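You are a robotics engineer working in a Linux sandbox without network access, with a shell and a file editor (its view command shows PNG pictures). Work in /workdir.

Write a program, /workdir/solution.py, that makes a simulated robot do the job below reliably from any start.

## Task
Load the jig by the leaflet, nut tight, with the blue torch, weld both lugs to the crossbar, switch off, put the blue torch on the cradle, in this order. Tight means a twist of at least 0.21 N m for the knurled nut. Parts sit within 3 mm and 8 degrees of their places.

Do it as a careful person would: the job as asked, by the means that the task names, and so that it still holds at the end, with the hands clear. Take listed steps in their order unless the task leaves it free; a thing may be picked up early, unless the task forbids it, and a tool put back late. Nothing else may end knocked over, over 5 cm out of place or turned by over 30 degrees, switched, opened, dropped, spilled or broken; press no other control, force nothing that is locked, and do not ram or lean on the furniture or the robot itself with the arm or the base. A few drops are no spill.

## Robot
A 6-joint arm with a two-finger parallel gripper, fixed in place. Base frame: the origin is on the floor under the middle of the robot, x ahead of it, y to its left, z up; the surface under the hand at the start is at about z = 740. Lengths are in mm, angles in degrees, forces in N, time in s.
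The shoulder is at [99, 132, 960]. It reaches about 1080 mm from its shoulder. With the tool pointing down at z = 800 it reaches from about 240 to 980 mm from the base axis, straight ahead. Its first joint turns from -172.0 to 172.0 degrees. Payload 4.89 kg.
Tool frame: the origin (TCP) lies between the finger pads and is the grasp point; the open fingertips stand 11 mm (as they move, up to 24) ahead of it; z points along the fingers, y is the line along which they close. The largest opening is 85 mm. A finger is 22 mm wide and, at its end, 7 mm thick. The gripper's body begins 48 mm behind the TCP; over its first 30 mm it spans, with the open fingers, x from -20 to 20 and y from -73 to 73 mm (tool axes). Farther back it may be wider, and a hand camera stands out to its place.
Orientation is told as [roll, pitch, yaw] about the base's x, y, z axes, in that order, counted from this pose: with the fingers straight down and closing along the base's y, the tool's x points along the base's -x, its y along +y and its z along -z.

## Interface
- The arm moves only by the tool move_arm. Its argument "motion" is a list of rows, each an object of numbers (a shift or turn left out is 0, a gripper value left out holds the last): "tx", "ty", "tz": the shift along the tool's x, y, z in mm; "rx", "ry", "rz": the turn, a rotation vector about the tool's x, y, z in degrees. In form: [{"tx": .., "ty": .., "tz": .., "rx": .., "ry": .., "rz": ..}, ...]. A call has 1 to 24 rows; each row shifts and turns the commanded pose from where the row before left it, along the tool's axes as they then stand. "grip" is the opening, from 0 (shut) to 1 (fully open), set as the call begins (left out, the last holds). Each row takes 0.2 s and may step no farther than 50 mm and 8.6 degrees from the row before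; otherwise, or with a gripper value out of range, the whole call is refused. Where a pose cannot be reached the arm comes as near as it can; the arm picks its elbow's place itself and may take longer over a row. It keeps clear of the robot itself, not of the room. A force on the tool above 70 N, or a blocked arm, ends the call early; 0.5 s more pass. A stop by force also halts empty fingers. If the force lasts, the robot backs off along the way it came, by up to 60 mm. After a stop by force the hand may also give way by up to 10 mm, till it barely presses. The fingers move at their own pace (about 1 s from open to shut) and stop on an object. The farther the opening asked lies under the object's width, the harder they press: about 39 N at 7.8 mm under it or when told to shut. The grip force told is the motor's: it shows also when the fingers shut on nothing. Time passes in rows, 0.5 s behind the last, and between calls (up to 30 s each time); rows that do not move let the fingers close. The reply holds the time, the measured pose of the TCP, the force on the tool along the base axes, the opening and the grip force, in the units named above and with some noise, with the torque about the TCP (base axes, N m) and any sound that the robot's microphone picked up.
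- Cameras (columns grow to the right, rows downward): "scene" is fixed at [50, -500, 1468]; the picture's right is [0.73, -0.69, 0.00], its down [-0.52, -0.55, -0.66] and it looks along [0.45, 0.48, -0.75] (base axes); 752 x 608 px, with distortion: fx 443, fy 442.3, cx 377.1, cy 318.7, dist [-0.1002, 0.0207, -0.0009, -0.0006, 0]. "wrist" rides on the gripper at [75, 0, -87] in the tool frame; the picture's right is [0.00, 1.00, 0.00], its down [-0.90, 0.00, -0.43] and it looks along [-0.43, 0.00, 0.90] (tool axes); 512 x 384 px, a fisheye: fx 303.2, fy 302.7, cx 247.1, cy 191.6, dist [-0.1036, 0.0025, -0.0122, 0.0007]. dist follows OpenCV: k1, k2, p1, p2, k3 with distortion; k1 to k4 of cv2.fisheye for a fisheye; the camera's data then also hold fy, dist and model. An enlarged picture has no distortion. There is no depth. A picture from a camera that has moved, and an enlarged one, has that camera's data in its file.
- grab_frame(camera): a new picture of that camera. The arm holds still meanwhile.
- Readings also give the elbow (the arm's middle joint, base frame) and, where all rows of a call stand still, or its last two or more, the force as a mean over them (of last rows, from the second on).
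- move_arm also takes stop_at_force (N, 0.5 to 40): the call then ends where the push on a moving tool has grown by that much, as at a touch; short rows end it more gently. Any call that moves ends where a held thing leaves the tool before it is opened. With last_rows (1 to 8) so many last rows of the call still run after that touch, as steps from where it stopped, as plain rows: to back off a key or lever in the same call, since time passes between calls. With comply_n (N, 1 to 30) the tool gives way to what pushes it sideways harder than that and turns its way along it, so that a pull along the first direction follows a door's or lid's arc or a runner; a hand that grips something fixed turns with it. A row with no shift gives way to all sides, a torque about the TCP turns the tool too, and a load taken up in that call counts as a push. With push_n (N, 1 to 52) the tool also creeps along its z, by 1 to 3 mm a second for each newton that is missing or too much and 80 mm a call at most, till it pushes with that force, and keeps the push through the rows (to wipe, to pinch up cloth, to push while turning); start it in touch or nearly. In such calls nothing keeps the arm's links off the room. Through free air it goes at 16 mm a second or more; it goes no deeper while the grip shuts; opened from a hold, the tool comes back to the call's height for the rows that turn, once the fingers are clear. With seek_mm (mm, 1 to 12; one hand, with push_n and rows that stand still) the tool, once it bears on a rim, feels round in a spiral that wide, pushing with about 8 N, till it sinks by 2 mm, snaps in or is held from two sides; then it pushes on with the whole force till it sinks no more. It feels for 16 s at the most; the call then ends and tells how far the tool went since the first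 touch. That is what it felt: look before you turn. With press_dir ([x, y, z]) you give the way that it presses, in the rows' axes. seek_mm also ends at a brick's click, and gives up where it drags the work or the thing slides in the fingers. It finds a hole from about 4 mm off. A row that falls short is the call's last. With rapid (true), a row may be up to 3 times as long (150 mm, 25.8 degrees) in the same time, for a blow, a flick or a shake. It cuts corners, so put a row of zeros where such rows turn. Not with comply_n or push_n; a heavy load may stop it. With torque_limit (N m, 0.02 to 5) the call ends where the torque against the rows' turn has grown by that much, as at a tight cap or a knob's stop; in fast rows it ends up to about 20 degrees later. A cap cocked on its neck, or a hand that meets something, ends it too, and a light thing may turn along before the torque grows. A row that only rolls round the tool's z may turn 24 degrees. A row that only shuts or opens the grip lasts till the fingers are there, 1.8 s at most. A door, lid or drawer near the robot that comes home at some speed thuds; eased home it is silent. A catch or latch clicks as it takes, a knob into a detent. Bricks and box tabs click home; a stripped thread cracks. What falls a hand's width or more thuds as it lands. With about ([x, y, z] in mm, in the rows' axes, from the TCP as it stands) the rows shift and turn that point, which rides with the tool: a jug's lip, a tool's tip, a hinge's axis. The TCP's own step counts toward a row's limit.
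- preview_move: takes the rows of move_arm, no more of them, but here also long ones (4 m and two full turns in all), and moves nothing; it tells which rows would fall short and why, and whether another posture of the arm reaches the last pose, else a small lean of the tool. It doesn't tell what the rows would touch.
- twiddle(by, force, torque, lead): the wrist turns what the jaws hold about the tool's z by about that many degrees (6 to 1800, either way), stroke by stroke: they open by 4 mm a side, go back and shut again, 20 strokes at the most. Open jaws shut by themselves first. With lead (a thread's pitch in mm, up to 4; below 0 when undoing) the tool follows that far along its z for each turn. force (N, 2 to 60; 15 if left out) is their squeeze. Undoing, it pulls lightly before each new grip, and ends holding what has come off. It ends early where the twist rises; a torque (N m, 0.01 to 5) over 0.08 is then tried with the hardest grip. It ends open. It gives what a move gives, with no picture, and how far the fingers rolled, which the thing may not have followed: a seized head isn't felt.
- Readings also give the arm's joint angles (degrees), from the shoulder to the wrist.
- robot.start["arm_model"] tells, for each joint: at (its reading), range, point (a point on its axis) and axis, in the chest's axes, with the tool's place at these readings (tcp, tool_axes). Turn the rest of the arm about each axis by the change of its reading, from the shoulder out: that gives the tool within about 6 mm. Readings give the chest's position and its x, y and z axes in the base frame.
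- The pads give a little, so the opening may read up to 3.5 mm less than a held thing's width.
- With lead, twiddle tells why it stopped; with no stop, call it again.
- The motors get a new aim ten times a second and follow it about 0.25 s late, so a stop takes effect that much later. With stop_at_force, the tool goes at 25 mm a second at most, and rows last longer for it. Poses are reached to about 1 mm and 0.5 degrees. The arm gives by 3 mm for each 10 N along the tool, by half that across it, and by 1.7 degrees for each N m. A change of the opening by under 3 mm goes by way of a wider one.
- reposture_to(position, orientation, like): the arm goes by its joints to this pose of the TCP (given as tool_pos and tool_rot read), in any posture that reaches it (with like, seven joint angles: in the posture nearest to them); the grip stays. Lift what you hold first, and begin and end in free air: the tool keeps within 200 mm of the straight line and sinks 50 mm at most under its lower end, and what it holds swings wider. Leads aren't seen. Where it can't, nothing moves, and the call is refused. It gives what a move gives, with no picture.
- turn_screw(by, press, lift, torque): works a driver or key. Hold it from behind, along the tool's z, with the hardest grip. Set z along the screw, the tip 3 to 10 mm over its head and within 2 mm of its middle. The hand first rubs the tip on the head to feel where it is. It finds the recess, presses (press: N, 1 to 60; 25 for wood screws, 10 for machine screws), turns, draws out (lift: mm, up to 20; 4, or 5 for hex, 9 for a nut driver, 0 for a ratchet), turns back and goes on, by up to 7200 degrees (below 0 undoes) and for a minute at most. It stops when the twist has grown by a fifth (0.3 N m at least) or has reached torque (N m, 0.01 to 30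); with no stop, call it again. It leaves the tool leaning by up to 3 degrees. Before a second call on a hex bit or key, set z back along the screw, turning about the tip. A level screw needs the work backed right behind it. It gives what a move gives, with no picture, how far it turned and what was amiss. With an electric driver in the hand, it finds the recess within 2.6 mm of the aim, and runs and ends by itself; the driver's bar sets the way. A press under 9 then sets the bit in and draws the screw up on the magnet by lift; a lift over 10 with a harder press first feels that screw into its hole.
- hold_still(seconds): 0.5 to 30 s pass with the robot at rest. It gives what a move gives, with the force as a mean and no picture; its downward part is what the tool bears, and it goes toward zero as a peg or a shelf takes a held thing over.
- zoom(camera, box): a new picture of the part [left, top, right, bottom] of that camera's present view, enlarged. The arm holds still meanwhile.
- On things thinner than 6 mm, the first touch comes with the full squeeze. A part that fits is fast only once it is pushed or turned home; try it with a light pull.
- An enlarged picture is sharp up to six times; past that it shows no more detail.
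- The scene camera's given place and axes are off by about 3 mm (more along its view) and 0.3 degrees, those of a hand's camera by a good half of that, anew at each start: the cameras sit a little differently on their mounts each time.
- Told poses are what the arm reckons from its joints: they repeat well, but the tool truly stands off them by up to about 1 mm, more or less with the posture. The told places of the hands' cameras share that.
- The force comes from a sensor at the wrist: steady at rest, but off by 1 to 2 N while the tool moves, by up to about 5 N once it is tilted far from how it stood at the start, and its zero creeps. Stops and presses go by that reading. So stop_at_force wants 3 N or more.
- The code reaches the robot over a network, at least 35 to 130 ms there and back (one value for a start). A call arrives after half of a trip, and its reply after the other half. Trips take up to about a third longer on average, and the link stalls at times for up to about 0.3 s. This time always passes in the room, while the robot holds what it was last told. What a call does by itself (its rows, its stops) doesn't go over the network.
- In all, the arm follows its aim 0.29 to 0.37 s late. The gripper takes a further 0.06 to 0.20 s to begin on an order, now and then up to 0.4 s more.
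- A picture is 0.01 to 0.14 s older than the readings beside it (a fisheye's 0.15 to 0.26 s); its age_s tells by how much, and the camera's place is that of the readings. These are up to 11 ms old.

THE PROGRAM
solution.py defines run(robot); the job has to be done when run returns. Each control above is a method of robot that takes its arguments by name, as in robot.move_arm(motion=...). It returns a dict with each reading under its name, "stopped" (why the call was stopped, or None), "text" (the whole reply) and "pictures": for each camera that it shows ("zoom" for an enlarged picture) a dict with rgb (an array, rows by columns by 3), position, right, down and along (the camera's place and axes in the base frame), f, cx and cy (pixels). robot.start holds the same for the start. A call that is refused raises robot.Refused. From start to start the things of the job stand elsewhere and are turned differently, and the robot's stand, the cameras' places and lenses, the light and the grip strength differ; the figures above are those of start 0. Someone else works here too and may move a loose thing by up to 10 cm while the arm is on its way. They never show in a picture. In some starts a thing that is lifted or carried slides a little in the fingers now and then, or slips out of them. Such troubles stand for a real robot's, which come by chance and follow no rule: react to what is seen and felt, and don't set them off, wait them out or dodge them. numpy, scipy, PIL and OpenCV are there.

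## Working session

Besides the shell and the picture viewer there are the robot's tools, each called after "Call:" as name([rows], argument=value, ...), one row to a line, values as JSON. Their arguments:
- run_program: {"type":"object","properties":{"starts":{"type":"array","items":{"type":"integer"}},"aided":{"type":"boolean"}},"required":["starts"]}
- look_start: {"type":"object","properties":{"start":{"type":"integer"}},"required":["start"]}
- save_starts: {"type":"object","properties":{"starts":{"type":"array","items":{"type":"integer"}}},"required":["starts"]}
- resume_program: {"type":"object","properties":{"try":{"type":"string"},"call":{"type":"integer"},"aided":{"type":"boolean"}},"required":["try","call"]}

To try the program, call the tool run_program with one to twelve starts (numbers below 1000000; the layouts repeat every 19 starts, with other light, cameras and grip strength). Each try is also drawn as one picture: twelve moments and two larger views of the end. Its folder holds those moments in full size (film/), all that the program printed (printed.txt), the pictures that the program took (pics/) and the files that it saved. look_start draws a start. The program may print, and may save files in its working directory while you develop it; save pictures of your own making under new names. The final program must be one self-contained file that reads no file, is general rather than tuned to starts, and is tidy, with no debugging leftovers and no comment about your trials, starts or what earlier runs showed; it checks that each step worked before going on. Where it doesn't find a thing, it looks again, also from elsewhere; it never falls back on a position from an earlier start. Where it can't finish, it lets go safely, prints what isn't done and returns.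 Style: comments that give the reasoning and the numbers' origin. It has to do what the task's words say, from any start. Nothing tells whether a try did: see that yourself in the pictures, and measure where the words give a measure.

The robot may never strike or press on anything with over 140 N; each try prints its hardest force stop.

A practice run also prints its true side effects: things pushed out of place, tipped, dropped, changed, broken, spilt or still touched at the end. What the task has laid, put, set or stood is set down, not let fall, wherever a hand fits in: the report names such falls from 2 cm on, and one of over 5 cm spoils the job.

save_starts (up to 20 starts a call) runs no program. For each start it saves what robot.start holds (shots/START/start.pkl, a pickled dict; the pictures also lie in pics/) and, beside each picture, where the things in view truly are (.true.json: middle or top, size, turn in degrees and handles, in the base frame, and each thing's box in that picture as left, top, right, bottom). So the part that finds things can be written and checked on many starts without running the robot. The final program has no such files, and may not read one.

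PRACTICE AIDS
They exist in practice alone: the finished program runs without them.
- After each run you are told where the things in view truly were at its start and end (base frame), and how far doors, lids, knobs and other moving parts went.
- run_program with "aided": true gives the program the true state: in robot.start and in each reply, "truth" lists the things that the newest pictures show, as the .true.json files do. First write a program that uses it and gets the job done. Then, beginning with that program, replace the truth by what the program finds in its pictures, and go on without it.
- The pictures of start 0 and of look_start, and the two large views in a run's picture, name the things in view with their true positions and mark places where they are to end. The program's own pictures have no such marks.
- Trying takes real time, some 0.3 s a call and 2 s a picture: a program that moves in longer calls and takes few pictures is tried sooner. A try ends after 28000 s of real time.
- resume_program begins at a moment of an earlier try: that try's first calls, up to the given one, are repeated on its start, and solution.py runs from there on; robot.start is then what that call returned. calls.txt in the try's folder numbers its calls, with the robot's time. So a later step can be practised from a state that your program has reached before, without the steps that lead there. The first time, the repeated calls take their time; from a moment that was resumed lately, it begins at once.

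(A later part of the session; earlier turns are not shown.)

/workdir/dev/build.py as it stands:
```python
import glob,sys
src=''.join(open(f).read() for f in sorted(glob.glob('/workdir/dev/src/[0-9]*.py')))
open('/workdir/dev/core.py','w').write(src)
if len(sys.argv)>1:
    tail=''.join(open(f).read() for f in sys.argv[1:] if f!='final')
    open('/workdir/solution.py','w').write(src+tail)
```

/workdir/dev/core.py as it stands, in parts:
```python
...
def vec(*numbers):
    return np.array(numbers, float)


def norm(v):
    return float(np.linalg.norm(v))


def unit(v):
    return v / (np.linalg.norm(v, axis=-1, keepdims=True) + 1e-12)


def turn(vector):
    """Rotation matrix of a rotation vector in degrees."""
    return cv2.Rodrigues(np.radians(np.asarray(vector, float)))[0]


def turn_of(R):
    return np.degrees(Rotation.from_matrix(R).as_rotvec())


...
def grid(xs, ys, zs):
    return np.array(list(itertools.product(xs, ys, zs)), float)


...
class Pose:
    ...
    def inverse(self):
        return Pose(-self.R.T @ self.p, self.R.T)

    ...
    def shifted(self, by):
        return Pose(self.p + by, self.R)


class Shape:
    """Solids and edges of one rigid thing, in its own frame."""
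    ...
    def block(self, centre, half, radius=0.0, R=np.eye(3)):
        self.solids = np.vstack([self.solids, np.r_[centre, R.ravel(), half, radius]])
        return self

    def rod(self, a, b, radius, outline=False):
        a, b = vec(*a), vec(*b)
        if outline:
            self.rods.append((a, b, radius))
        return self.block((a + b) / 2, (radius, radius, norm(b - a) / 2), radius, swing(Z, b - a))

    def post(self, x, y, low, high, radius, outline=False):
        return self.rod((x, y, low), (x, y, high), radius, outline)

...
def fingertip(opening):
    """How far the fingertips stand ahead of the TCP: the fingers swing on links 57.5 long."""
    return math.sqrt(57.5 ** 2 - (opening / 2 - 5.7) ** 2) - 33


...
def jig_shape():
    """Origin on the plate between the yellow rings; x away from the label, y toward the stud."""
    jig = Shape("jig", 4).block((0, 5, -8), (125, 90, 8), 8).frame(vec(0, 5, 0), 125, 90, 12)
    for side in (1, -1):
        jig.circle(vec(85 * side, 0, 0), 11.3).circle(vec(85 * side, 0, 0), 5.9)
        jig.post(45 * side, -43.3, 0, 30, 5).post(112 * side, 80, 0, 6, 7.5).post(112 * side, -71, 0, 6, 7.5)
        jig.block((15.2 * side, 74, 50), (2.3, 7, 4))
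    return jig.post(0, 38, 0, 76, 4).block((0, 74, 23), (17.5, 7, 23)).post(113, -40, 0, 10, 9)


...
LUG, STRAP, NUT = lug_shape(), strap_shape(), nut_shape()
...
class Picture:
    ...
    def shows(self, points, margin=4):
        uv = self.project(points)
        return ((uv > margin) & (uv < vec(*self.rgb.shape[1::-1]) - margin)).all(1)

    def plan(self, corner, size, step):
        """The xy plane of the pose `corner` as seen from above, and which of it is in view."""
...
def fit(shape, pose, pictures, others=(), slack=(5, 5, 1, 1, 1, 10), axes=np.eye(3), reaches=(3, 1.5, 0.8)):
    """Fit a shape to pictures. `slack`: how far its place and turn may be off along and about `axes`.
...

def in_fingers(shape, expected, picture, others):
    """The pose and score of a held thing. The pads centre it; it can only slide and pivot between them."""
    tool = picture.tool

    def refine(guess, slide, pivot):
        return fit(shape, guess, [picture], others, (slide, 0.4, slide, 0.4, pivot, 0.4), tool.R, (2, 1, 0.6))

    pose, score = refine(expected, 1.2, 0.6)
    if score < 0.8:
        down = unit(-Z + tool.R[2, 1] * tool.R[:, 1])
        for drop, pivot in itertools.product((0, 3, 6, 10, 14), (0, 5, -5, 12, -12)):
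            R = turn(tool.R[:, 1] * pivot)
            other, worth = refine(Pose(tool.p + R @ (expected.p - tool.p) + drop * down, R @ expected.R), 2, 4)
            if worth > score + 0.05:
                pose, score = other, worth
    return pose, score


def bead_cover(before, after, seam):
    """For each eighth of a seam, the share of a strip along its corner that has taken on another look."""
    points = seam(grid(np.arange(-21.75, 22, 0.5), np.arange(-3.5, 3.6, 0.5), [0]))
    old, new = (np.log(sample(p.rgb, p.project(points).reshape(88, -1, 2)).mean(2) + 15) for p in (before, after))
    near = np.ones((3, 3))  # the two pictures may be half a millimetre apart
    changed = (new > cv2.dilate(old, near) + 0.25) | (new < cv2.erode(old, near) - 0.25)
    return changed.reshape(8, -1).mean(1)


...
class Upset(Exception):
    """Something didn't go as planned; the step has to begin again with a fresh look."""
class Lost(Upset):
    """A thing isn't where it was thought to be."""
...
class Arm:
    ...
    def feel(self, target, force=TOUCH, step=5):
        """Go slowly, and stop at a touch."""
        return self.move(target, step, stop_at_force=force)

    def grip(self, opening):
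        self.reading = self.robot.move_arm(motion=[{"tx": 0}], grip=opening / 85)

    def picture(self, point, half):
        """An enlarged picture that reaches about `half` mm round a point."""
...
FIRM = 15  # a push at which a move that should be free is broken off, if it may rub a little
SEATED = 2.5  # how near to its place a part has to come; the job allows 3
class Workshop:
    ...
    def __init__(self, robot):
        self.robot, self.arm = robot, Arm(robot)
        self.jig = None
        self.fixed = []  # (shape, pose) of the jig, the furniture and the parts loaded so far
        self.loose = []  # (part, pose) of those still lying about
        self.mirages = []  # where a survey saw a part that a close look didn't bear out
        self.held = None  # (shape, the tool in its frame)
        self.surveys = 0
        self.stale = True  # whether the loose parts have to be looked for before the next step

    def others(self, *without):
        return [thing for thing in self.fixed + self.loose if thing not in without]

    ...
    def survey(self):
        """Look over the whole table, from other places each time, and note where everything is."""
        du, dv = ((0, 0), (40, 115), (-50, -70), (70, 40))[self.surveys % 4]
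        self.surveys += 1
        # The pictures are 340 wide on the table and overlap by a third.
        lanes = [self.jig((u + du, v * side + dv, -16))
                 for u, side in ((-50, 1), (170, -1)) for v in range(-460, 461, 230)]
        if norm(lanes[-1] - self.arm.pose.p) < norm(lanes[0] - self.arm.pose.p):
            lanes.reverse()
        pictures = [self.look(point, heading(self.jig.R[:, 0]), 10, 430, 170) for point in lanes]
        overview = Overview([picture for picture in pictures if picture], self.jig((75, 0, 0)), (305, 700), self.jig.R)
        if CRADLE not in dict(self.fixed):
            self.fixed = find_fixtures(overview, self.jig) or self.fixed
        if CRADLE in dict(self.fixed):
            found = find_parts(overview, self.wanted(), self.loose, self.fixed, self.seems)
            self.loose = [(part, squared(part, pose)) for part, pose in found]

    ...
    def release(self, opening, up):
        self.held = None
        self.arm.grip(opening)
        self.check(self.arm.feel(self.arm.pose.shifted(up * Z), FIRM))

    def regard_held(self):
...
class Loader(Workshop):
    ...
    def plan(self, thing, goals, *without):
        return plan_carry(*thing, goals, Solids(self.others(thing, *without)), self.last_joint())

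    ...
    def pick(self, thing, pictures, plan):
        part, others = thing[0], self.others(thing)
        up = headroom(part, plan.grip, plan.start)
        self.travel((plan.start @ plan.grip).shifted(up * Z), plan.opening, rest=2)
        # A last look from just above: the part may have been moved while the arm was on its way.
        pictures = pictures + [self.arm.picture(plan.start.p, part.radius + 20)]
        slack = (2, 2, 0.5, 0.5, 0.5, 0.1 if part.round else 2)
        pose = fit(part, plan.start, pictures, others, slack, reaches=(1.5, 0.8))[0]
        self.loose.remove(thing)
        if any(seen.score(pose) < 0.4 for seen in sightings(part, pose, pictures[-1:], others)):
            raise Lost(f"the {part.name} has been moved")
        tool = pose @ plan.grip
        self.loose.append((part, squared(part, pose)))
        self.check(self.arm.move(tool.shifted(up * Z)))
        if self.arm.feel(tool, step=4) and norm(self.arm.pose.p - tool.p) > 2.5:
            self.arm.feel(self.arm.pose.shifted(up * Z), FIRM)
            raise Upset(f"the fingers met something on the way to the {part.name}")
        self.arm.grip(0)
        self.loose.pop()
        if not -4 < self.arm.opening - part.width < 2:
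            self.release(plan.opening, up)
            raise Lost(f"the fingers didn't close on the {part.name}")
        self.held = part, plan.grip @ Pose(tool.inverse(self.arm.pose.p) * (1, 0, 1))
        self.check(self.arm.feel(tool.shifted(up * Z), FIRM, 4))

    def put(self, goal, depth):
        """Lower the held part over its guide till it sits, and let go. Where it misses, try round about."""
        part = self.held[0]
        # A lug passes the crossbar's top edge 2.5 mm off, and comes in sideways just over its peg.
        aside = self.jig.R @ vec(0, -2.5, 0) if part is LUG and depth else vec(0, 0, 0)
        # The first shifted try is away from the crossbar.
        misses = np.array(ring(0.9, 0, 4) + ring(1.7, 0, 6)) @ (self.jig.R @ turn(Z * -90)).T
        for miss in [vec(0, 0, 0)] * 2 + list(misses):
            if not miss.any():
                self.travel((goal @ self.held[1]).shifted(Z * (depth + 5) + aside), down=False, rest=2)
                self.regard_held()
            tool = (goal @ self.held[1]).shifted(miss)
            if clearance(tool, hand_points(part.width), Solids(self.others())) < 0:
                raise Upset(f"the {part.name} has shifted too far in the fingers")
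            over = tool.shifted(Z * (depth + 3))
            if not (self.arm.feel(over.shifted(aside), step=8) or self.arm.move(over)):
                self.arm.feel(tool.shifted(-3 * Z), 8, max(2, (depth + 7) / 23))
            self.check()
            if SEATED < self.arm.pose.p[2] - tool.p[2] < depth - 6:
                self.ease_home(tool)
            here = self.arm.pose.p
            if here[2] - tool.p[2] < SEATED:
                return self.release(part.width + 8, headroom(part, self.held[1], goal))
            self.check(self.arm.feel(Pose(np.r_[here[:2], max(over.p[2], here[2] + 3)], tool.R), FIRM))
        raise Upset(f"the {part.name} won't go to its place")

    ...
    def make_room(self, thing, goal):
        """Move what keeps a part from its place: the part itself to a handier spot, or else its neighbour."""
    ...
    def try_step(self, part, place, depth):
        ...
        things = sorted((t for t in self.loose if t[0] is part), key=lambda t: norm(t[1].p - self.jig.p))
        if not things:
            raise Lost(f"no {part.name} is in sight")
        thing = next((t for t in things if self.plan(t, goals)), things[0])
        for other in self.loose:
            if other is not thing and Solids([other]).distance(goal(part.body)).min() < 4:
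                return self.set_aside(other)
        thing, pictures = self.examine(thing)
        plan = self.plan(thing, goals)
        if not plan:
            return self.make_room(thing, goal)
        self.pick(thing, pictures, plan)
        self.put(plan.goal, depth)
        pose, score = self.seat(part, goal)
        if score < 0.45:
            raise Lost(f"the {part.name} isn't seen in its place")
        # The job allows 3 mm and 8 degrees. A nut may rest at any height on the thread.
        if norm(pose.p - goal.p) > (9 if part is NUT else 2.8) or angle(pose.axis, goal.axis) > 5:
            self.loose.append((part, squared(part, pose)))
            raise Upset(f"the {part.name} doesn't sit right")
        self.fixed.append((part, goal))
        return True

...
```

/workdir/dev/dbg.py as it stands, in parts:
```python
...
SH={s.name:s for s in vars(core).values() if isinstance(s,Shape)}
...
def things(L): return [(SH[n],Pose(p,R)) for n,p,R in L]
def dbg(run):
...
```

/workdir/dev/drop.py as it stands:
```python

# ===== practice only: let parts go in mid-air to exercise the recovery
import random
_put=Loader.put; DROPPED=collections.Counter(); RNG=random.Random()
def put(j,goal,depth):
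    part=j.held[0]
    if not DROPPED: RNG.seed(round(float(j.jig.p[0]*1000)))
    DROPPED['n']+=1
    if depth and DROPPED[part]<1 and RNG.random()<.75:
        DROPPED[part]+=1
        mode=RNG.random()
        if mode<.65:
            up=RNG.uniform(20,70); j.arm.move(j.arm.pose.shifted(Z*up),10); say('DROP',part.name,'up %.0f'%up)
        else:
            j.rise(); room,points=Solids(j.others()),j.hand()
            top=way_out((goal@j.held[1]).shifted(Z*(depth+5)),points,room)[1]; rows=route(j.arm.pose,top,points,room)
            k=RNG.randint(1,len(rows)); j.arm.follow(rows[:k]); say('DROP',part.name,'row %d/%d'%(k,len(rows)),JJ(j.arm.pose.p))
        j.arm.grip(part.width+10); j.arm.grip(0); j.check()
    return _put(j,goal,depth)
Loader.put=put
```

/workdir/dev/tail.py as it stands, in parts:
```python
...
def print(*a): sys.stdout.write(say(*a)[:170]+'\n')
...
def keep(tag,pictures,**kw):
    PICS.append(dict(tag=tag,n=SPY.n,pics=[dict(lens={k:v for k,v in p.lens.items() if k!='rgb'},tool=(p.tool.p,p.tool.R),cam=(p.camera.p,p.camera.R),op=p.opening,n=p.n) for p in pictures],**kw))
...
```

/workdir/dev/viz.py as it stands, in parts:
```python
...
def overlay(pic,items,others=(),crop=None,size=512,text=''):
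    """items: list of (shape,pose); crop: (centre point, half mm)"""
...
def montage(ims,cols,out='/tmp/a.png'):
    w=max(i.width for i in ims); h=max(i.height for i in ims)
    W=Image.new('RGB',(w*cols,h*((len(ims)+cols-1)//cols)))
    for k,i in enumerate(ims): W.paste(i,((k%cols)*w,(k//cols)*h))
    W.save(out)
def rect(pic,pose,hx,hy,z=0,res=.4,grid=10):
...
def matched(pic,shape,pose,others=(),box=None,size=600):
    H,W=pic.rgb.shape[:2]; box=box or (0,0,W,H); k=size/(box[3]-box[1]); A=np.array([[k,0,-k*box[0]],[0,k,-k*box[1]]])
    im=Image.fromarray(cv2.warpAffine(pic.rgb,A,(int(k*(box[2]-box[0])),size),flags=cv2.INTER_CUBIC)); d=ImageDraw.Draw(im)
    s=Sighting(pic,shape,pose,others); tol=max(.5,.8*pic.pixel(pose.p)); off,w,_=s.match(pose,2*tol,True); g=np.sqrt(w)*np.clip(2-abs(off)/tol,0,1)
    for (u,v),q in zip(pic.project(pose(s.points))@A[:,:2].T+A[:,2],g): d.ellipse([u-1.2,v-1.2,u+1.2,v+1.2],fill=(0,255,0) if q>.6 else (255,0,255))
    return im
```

View /tmp/a.png

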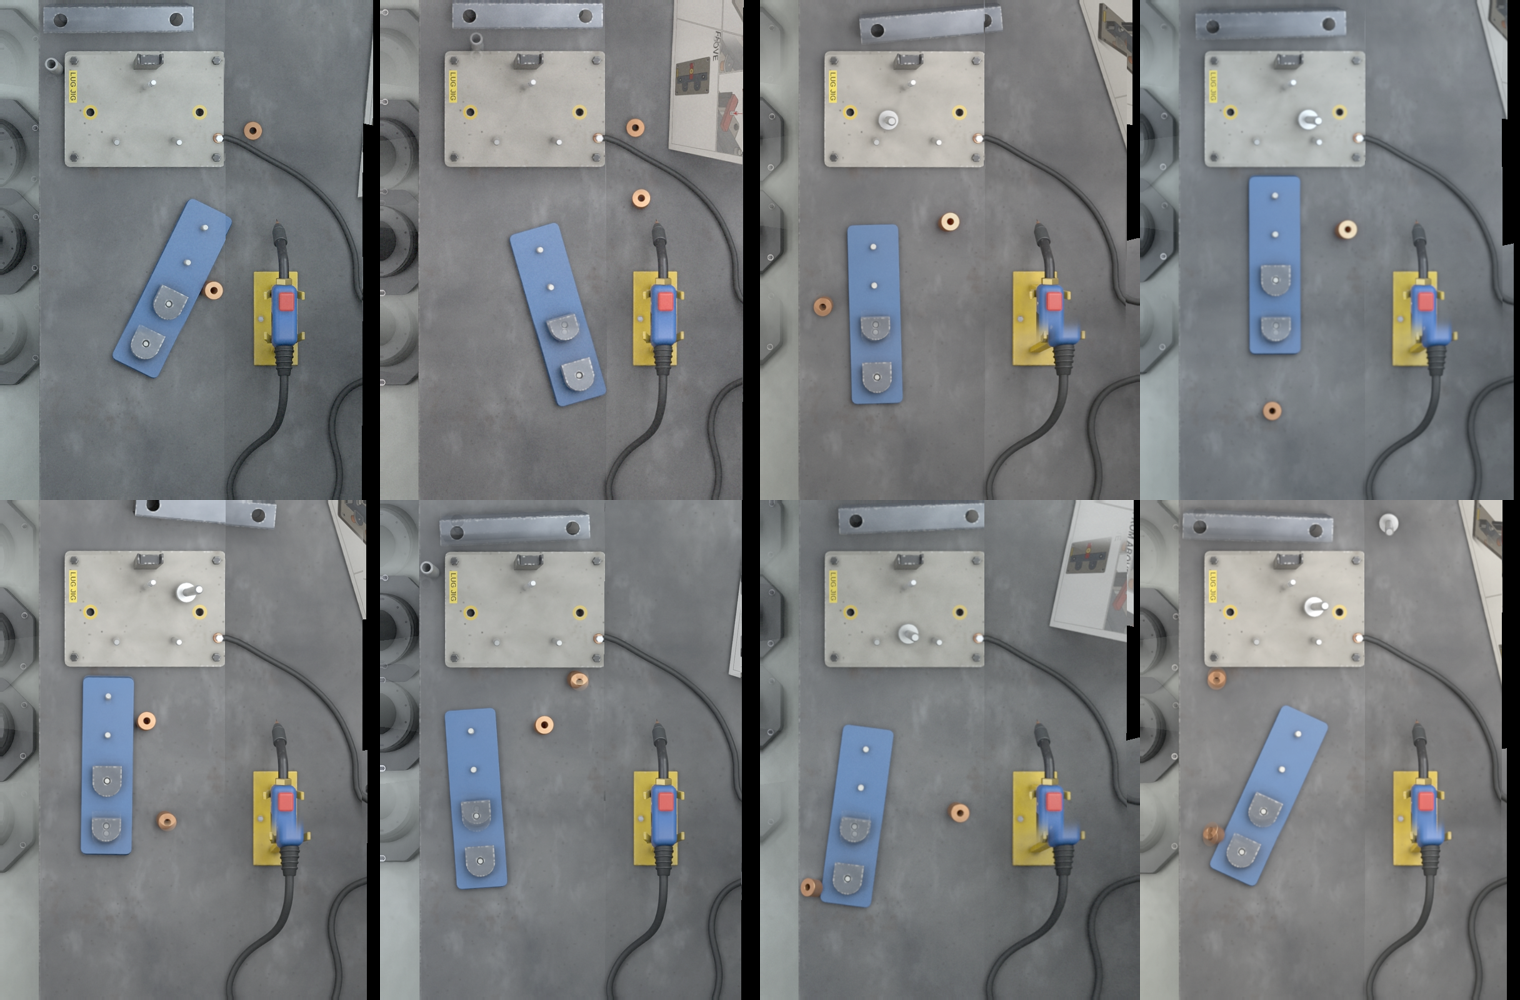

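```bash
cd /workdir && cat > /tmp/t21.py <<'EOF'
import sys; sys.path.insert(0,'/workdir/dev')
from dbg import *
D=dbg('013_start48'); e=[e for e in D['pics'] if e['tag']=='survey'][0]
pics=e['load'](); jig=Pose(*e['pose'])
c=jig@Pose((230,-150,-12))
p=max(pics,key=lambda p:p.shows(c(grid(range(-120,121,20),range(-130,131,20),[0]))).mean())
p.rgb=(255*(p.rgb/255)**.6).astype(np.uint8)
ims=[rect(p,c,130,140,res=.5)]
ex=[e for e in D['pics'] if e['tag']=='exam' and e['shape']=='spacer' and jig.inverse(e['pose'][0])[1]>-40][0]
path=[(120,-40,3),(150,-46,-6),(190,-66,-11),(250,-108,-11),(298,-164,-11),(330,-236,-11)]
for q in ex['load']():
    q.rgb=(255*(q.rgb/255)**.6).astype(np.uint8)
    s=Shape()
    for a,b in zip(path,path[1:]): s.rod(a,b,5,True)
    ims.append(overlay(q,[(s,jig)],size=520))
montage(ims,3)
EOF
OMP_NUM_THREADS=1 python3 /tmp/t21.py
```

```text
(no output)
```

View /tmp/a.png

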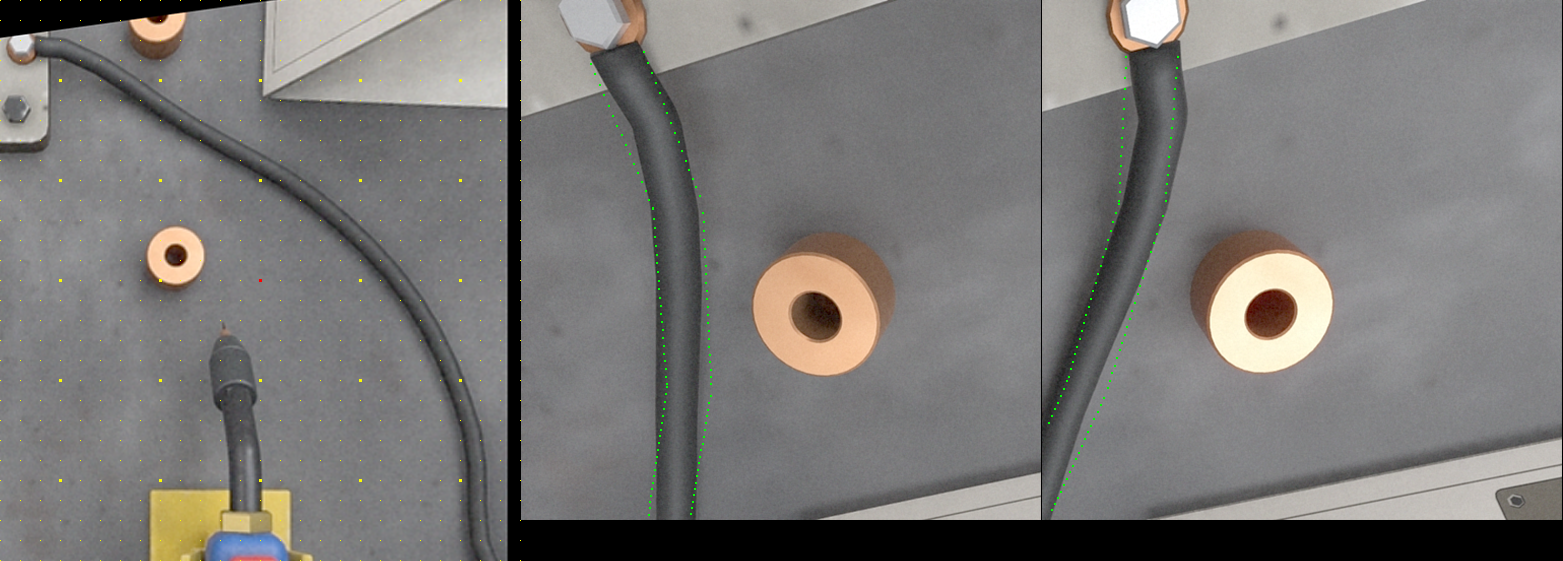

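```bash
cd /workdir && python3 - <<'EOF'
import re
def sub(f,a,b):
    p='dev/src/'+f; s=open(p).read(); assert s.count(a)==1,(f,a,s.count(a)); open(p,'w').write(s.replace(a,b))
sub('2_shapes.py','''    return jig.post(0, 38, 0, 76, 4)''','''    earth = [(120, -40, 4), (134, -40, 2), (152, -47, -2), (190, -67, -7), (250, -108, -10), (298, -164, -11),
             (340, -250, -11)]  # the stiff earth lead, from its bolt toward the welder
    for a, b in zip(earth, earth[1:]):
        jig.rod(a, b, 5)
    return jig.post(0, 38, 0, 76, 4)''')
sub('4_search.py',open('dev/src/4_search.py').read().split('def in_fingers')[1].split('def bead_cover')[0],'''(shape, expected, picture, others):
    """The pose and score of a held thing. The pads centre it; it can only pivot between them and slide downward."""
    tool = picture.tool
    closing = tool.R[:, 1]
    down = unit(-Z + closing[2] * closing)
    axes = np.c_[np.cross(closing, down), closing, down]

    def refine(guess, sink, pivot):
        return fit(shape, guess, [picture], others, (1.2, 0.4, sink, 0.4, pivot, 0.4), axes, (2, 1, 0.6))

    def slid(drop, pivot):
        R = turn(closing * pivot)
        return Pose(tool.p + R @ (expected.p - tool.p) + drop * down, R @ expected.R)

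    pose, score = refine(expected, 1.2, 0.6)
    if score < 0.8:
        tries = [refine(slid(drop, pivot), 6, 4) for drop in range(0, 29, 4) for pivot in (0, 5, -5, 12, -12)]
        other, worth = max(tries, key=lambda t: t[1])
        if worth > score + 0.05:
            return other, worth
    return pose, score


''')
EOF
cp dev/core.py /tmp/core_old.py; python3 dev/build.py
cat > /tmp/t22.py <<'EOF'
import sys; sys.path.insert(0,'/workdir/dev')
from dbg import *
import time
cv2.setNumThreads(1)
for f in sorted(glob.glob('/workdir/runs/01[0-3]_*/dbg.pkl')):
    run=f.split('/')[-2]
    if run.startswith('012'): continue
    D=dbg(run)
    for e in D['pics']:
        if e['tag']!='hand': continue
        g,o=Pose(*e['guess']),Pose(*e['pose'])
        if norm(g.p-o.p)<2 and norm(turn_of(o.R@g.R.T))<1.2 and e['shape'] not in('lug','crossbar'): continue
        pic=e['load']()[0]; t=time.time()
        q,s=in_fingers(SH[e['shape']],g,pic,things(e['others']))
        d=lambda r:np.r_[pic.tool.R.T@(r.p-g.p),(pic.tool.R.T@turn_of(r.R@g.R.T))[1]].round(1)
        if norm(q.p-o.p)>.3 or norm(g.p-o.p)>2: print(run,e['n'],e['shape'],d(o),d(q),'%.2f %.1fs'%(s,time.time()-t),flush=True)
EOF
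OMP_NUM_THREADS=1 python3 /tmp/t22.py
```

```text
010_start20 170 crossbar [ 0.4 -0.   3.6  0.3] [ 0.1 -0.1  1.   0.2] 0.77 0.6s
010_start20 399 torch [0.1 0.  0.5 1.7] [-1.5 -0.1  1.8  2.9] 0.85 2.1s
010_start25 137 crossbar [ 0.  -0.1  2.3  0.3] [-0.2  0.   0.9 -0. ] 0.80 0.0s
010_start31 137 crossbar [-0.  -0.   0.9 -0.2] [-0.1  0.2  0.3  0.2] 0.90 0.0s
010_start31 209 lug [-0.2 -0.   0.4 -0.7] [-0.3 -0.   0.8 -0. ] 0.81 0.0s
011_start38 167 crossbar [-0.  -0.1  3.3 -0. ] [-0.2 -0.2  1.   0.1] 0.70 0.7s
011_start38 239 lug [-0.4 -0.1  1.6  0.8] [ 0.4 -0.1  1.3  4.2] 0.90 0.6s
011_start38 394 torch [-1.8  0.   4.9  3.9] [-1.3 -0.1  5.7  4.8] 0.87 2.2s
011_start40 136 crossbar [0.4 0.3 2.6 0.4] [0.2 0.  0.7 0.1] 0.70 0.6s
011_start40 280 nut [-1.3  0.3  1.6  0.1] [-1.3  0.3  1.6  0.1] 0.94 0.0s
011_start41 137 crossbar [2.9 0.1 6.  3.8] [ 0.3 -0.1  0.6  0. ] 0.69 0.7s
011_start43 162 crossbar [-0.1  0.2  0.7 -0.4] [-0.1 -0.3  0.5 -0.1] 0.90 0.0s
011_start52 162 crossbar [-0.1 -0.1  1.9 -1.3] [-0.2  0.1  1.6 -1.1] 0.78 0.7s
011_start53 140 crossbar [0.5 0.  1.1 0.1] [ 0.2 -0.3  0.   0.1] 0.93 0.0s
011_start53 284 nut [-1.2  0.2  1.7  0. ] [-1.2  0.2  1.7  0. ] 0.97 0.0s
011_start54 137 crossbar [ 0.3  0.   1.1 -0.3] [ 0.3  0.2  0.7 -0.1] 0.83 0.0s
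011_start55 137 crossbar [ 0.4 -0.1  3.3  0.1] [ 0.1 -0.2  0.8  0. ] 0.76 0.7s
011_start55 233 lug [-0.1 -0.   0.5 -0.1] [-0.  -0.  -0.2 -3.1] 0.82 0.6s
011_start56 139 crossbar [ 0.   0.2  0.9 -0.1] [0.  0.  0.3 0.1] 0.89 0.0s
013_start48 42 pin [ 1.8 -0.  16.7 -1. ] [-0.6 -0.1 21.7  0.9] 0.97 0.8s
013_start49 365 torch [-0.5 -0.   0.4  1.6] [-0.5 -0.   0.8  1.7] 0.86 2.0s
013_start60 137 crossbar [ 1.  -0.1  4.3  3.2] [ 1.  -0.1  4.4  3.2] 0.87 0.7s
```

```bash
cd /workdir && cat > /tmp/t23.py <<'EOF'
import sys; sys.path.insert(0,'/workdir/dev')
from dbg import *
ims=[]
for run,n in (('011_start38',239),('011_start55',233),('013_start42',None)):
    D=dbg(run); e=[e for e in D['pics'] if e['tag']=='hand' and (e['n']==n or n is None and e['shape']=='lug')][0]
    pic=e['load']()[0]; g=Pose(*e['guess']); o=Pose(*e['pose'])
    q,s=in_fingers(LUG,g,pic,things(e['others']))
    ims+=[matched(pic,LUG,o,things(e['others']),size=420),matched(pic,LUG,q,things(e['others']),size=420)]
montage(ims[0::2]+ims[1::2],3)
EOF
OMP_NUM_THREADS=1 python3 /tmp/t23.py
```

```text
(no output)
```

View /tmp/a.png

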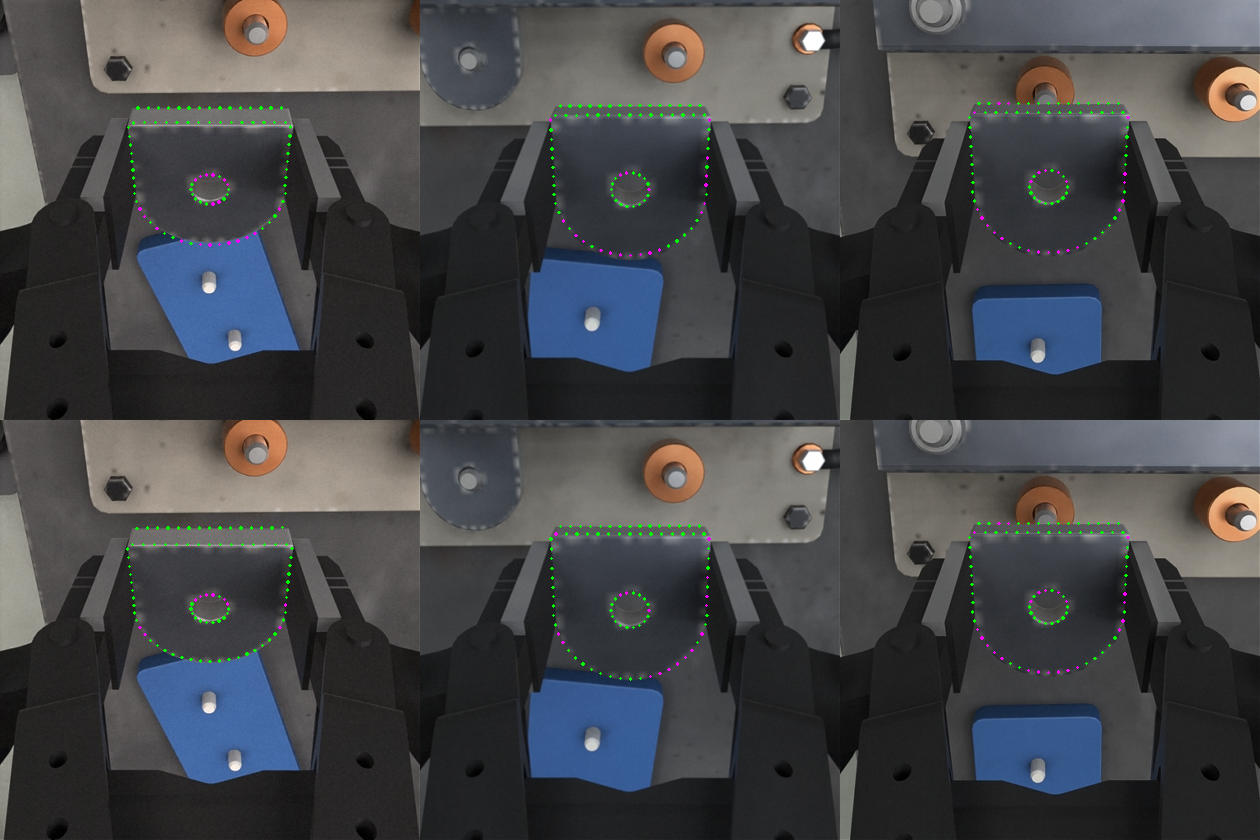

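```bash
cd /workdir && cat > dev/ed.py <<'EOF'
def sub(f,a,b):
    import glob
    p=glob.glob('/workdir/dev/src/%s*'%f)[0]; s=open(p).read(); assert s.count(a)==1,(f,a,s.count(a)); open(p,'w').write(s.replace(a,b))
EOF
python3 - <<'EOF'
import sys; sys.path.insert(0,'dev')
from ed import sub
sub('4','''        other, worth = max(tries, key=lambda t: t[1])
        if worth > score + 0.05:
            return other, worth
    return pose, score
''','''        # Among so many tries one may fit a little better by chance, so a pivot has to earn its keep.
        return max([(pose, score)] + [(other, worth - 0.04 - 0.008 * norm(turn_of(other.R @ expected.R.T)))
                                      for other, worth in tries], key=lambda t: t[1])
    return pose, score
''')
sub('7','''        self.held = None  # (shape, the tool''','''        self.bumps = []  # (shape, pose) of where the fingertips met something unseen in this step
        self.held = None  # (shape, the tool''')
sub('7','''self.fixed + self.loose if thing not in without]''','''self.fixed + self.loose + self.bumps if thing not in without]''')
sub('7','''for u, side in ((-50, 1), (170, -1))''','''for u, side in ((-35, 1), (195, -1))''')
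sub('7','''self.jig((75, 0, 0)), (305, 700)''','''self.jig((90, 0, 0)), (310, 700)''')
sub('7','''            self.arm.feel(self.arm.pose.shifted(up * Z), FIRM)
            raise Upset(f"the fingers met''','''            # It isn't known which finger met it, so the next grip keeps off the places of both.
            for side in (1, -1):
                spot = vec(0, side * (plan.opening / 2 + 3.5), fingertip(plan.opening) + 2)
                self.bumps.append((Shape().block(spot, (11, 3.5, 2)), self.arm.pose))
            self.arm.feel(self.arm.pose.shifted(up * Z), FIRM)
            raise Upset(f"the fingers met''')
sub('7','''        self.arm.grip(0)
        self.loose.pop()
''','''        self.arm.grip(0)
        self.loose.pop()
        self.bumps = []
''')
sub('7','''        plan = self.plan(thing, goals)
        if not plan:
            return self.make_room(thing, goal)
''','''        plan = self.plan(thing, goals)
        if not plan and self.bumps:
            self.bumps = []
            raise Lost(f"something unseen is in the way to the {part.name}")
        if not plan:
            return self.make_room(thing, goal)
''')
sub('7','''        for miss in [vec(0, 0, 0)] * 2 + list(misses):
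''','''        for attempt, miss in enumerate([vec(0, 0, 0)] * 2 + list(misses)):
''')
sub('7','''            if here[2] - tool.p[2] < SEATED:
                return self.release''','''            # A part that stops again, well onto its guide, may only hang lower in the fingers than it seemed to.
            if here[2] - tool.p[2] < (min(7, depth - 7) if attempt and depth else SEATED):
                return self.release''')
EOF
python3 dev/build.py dev/tail.py dev/drop.py
```

```text
(no output)
```

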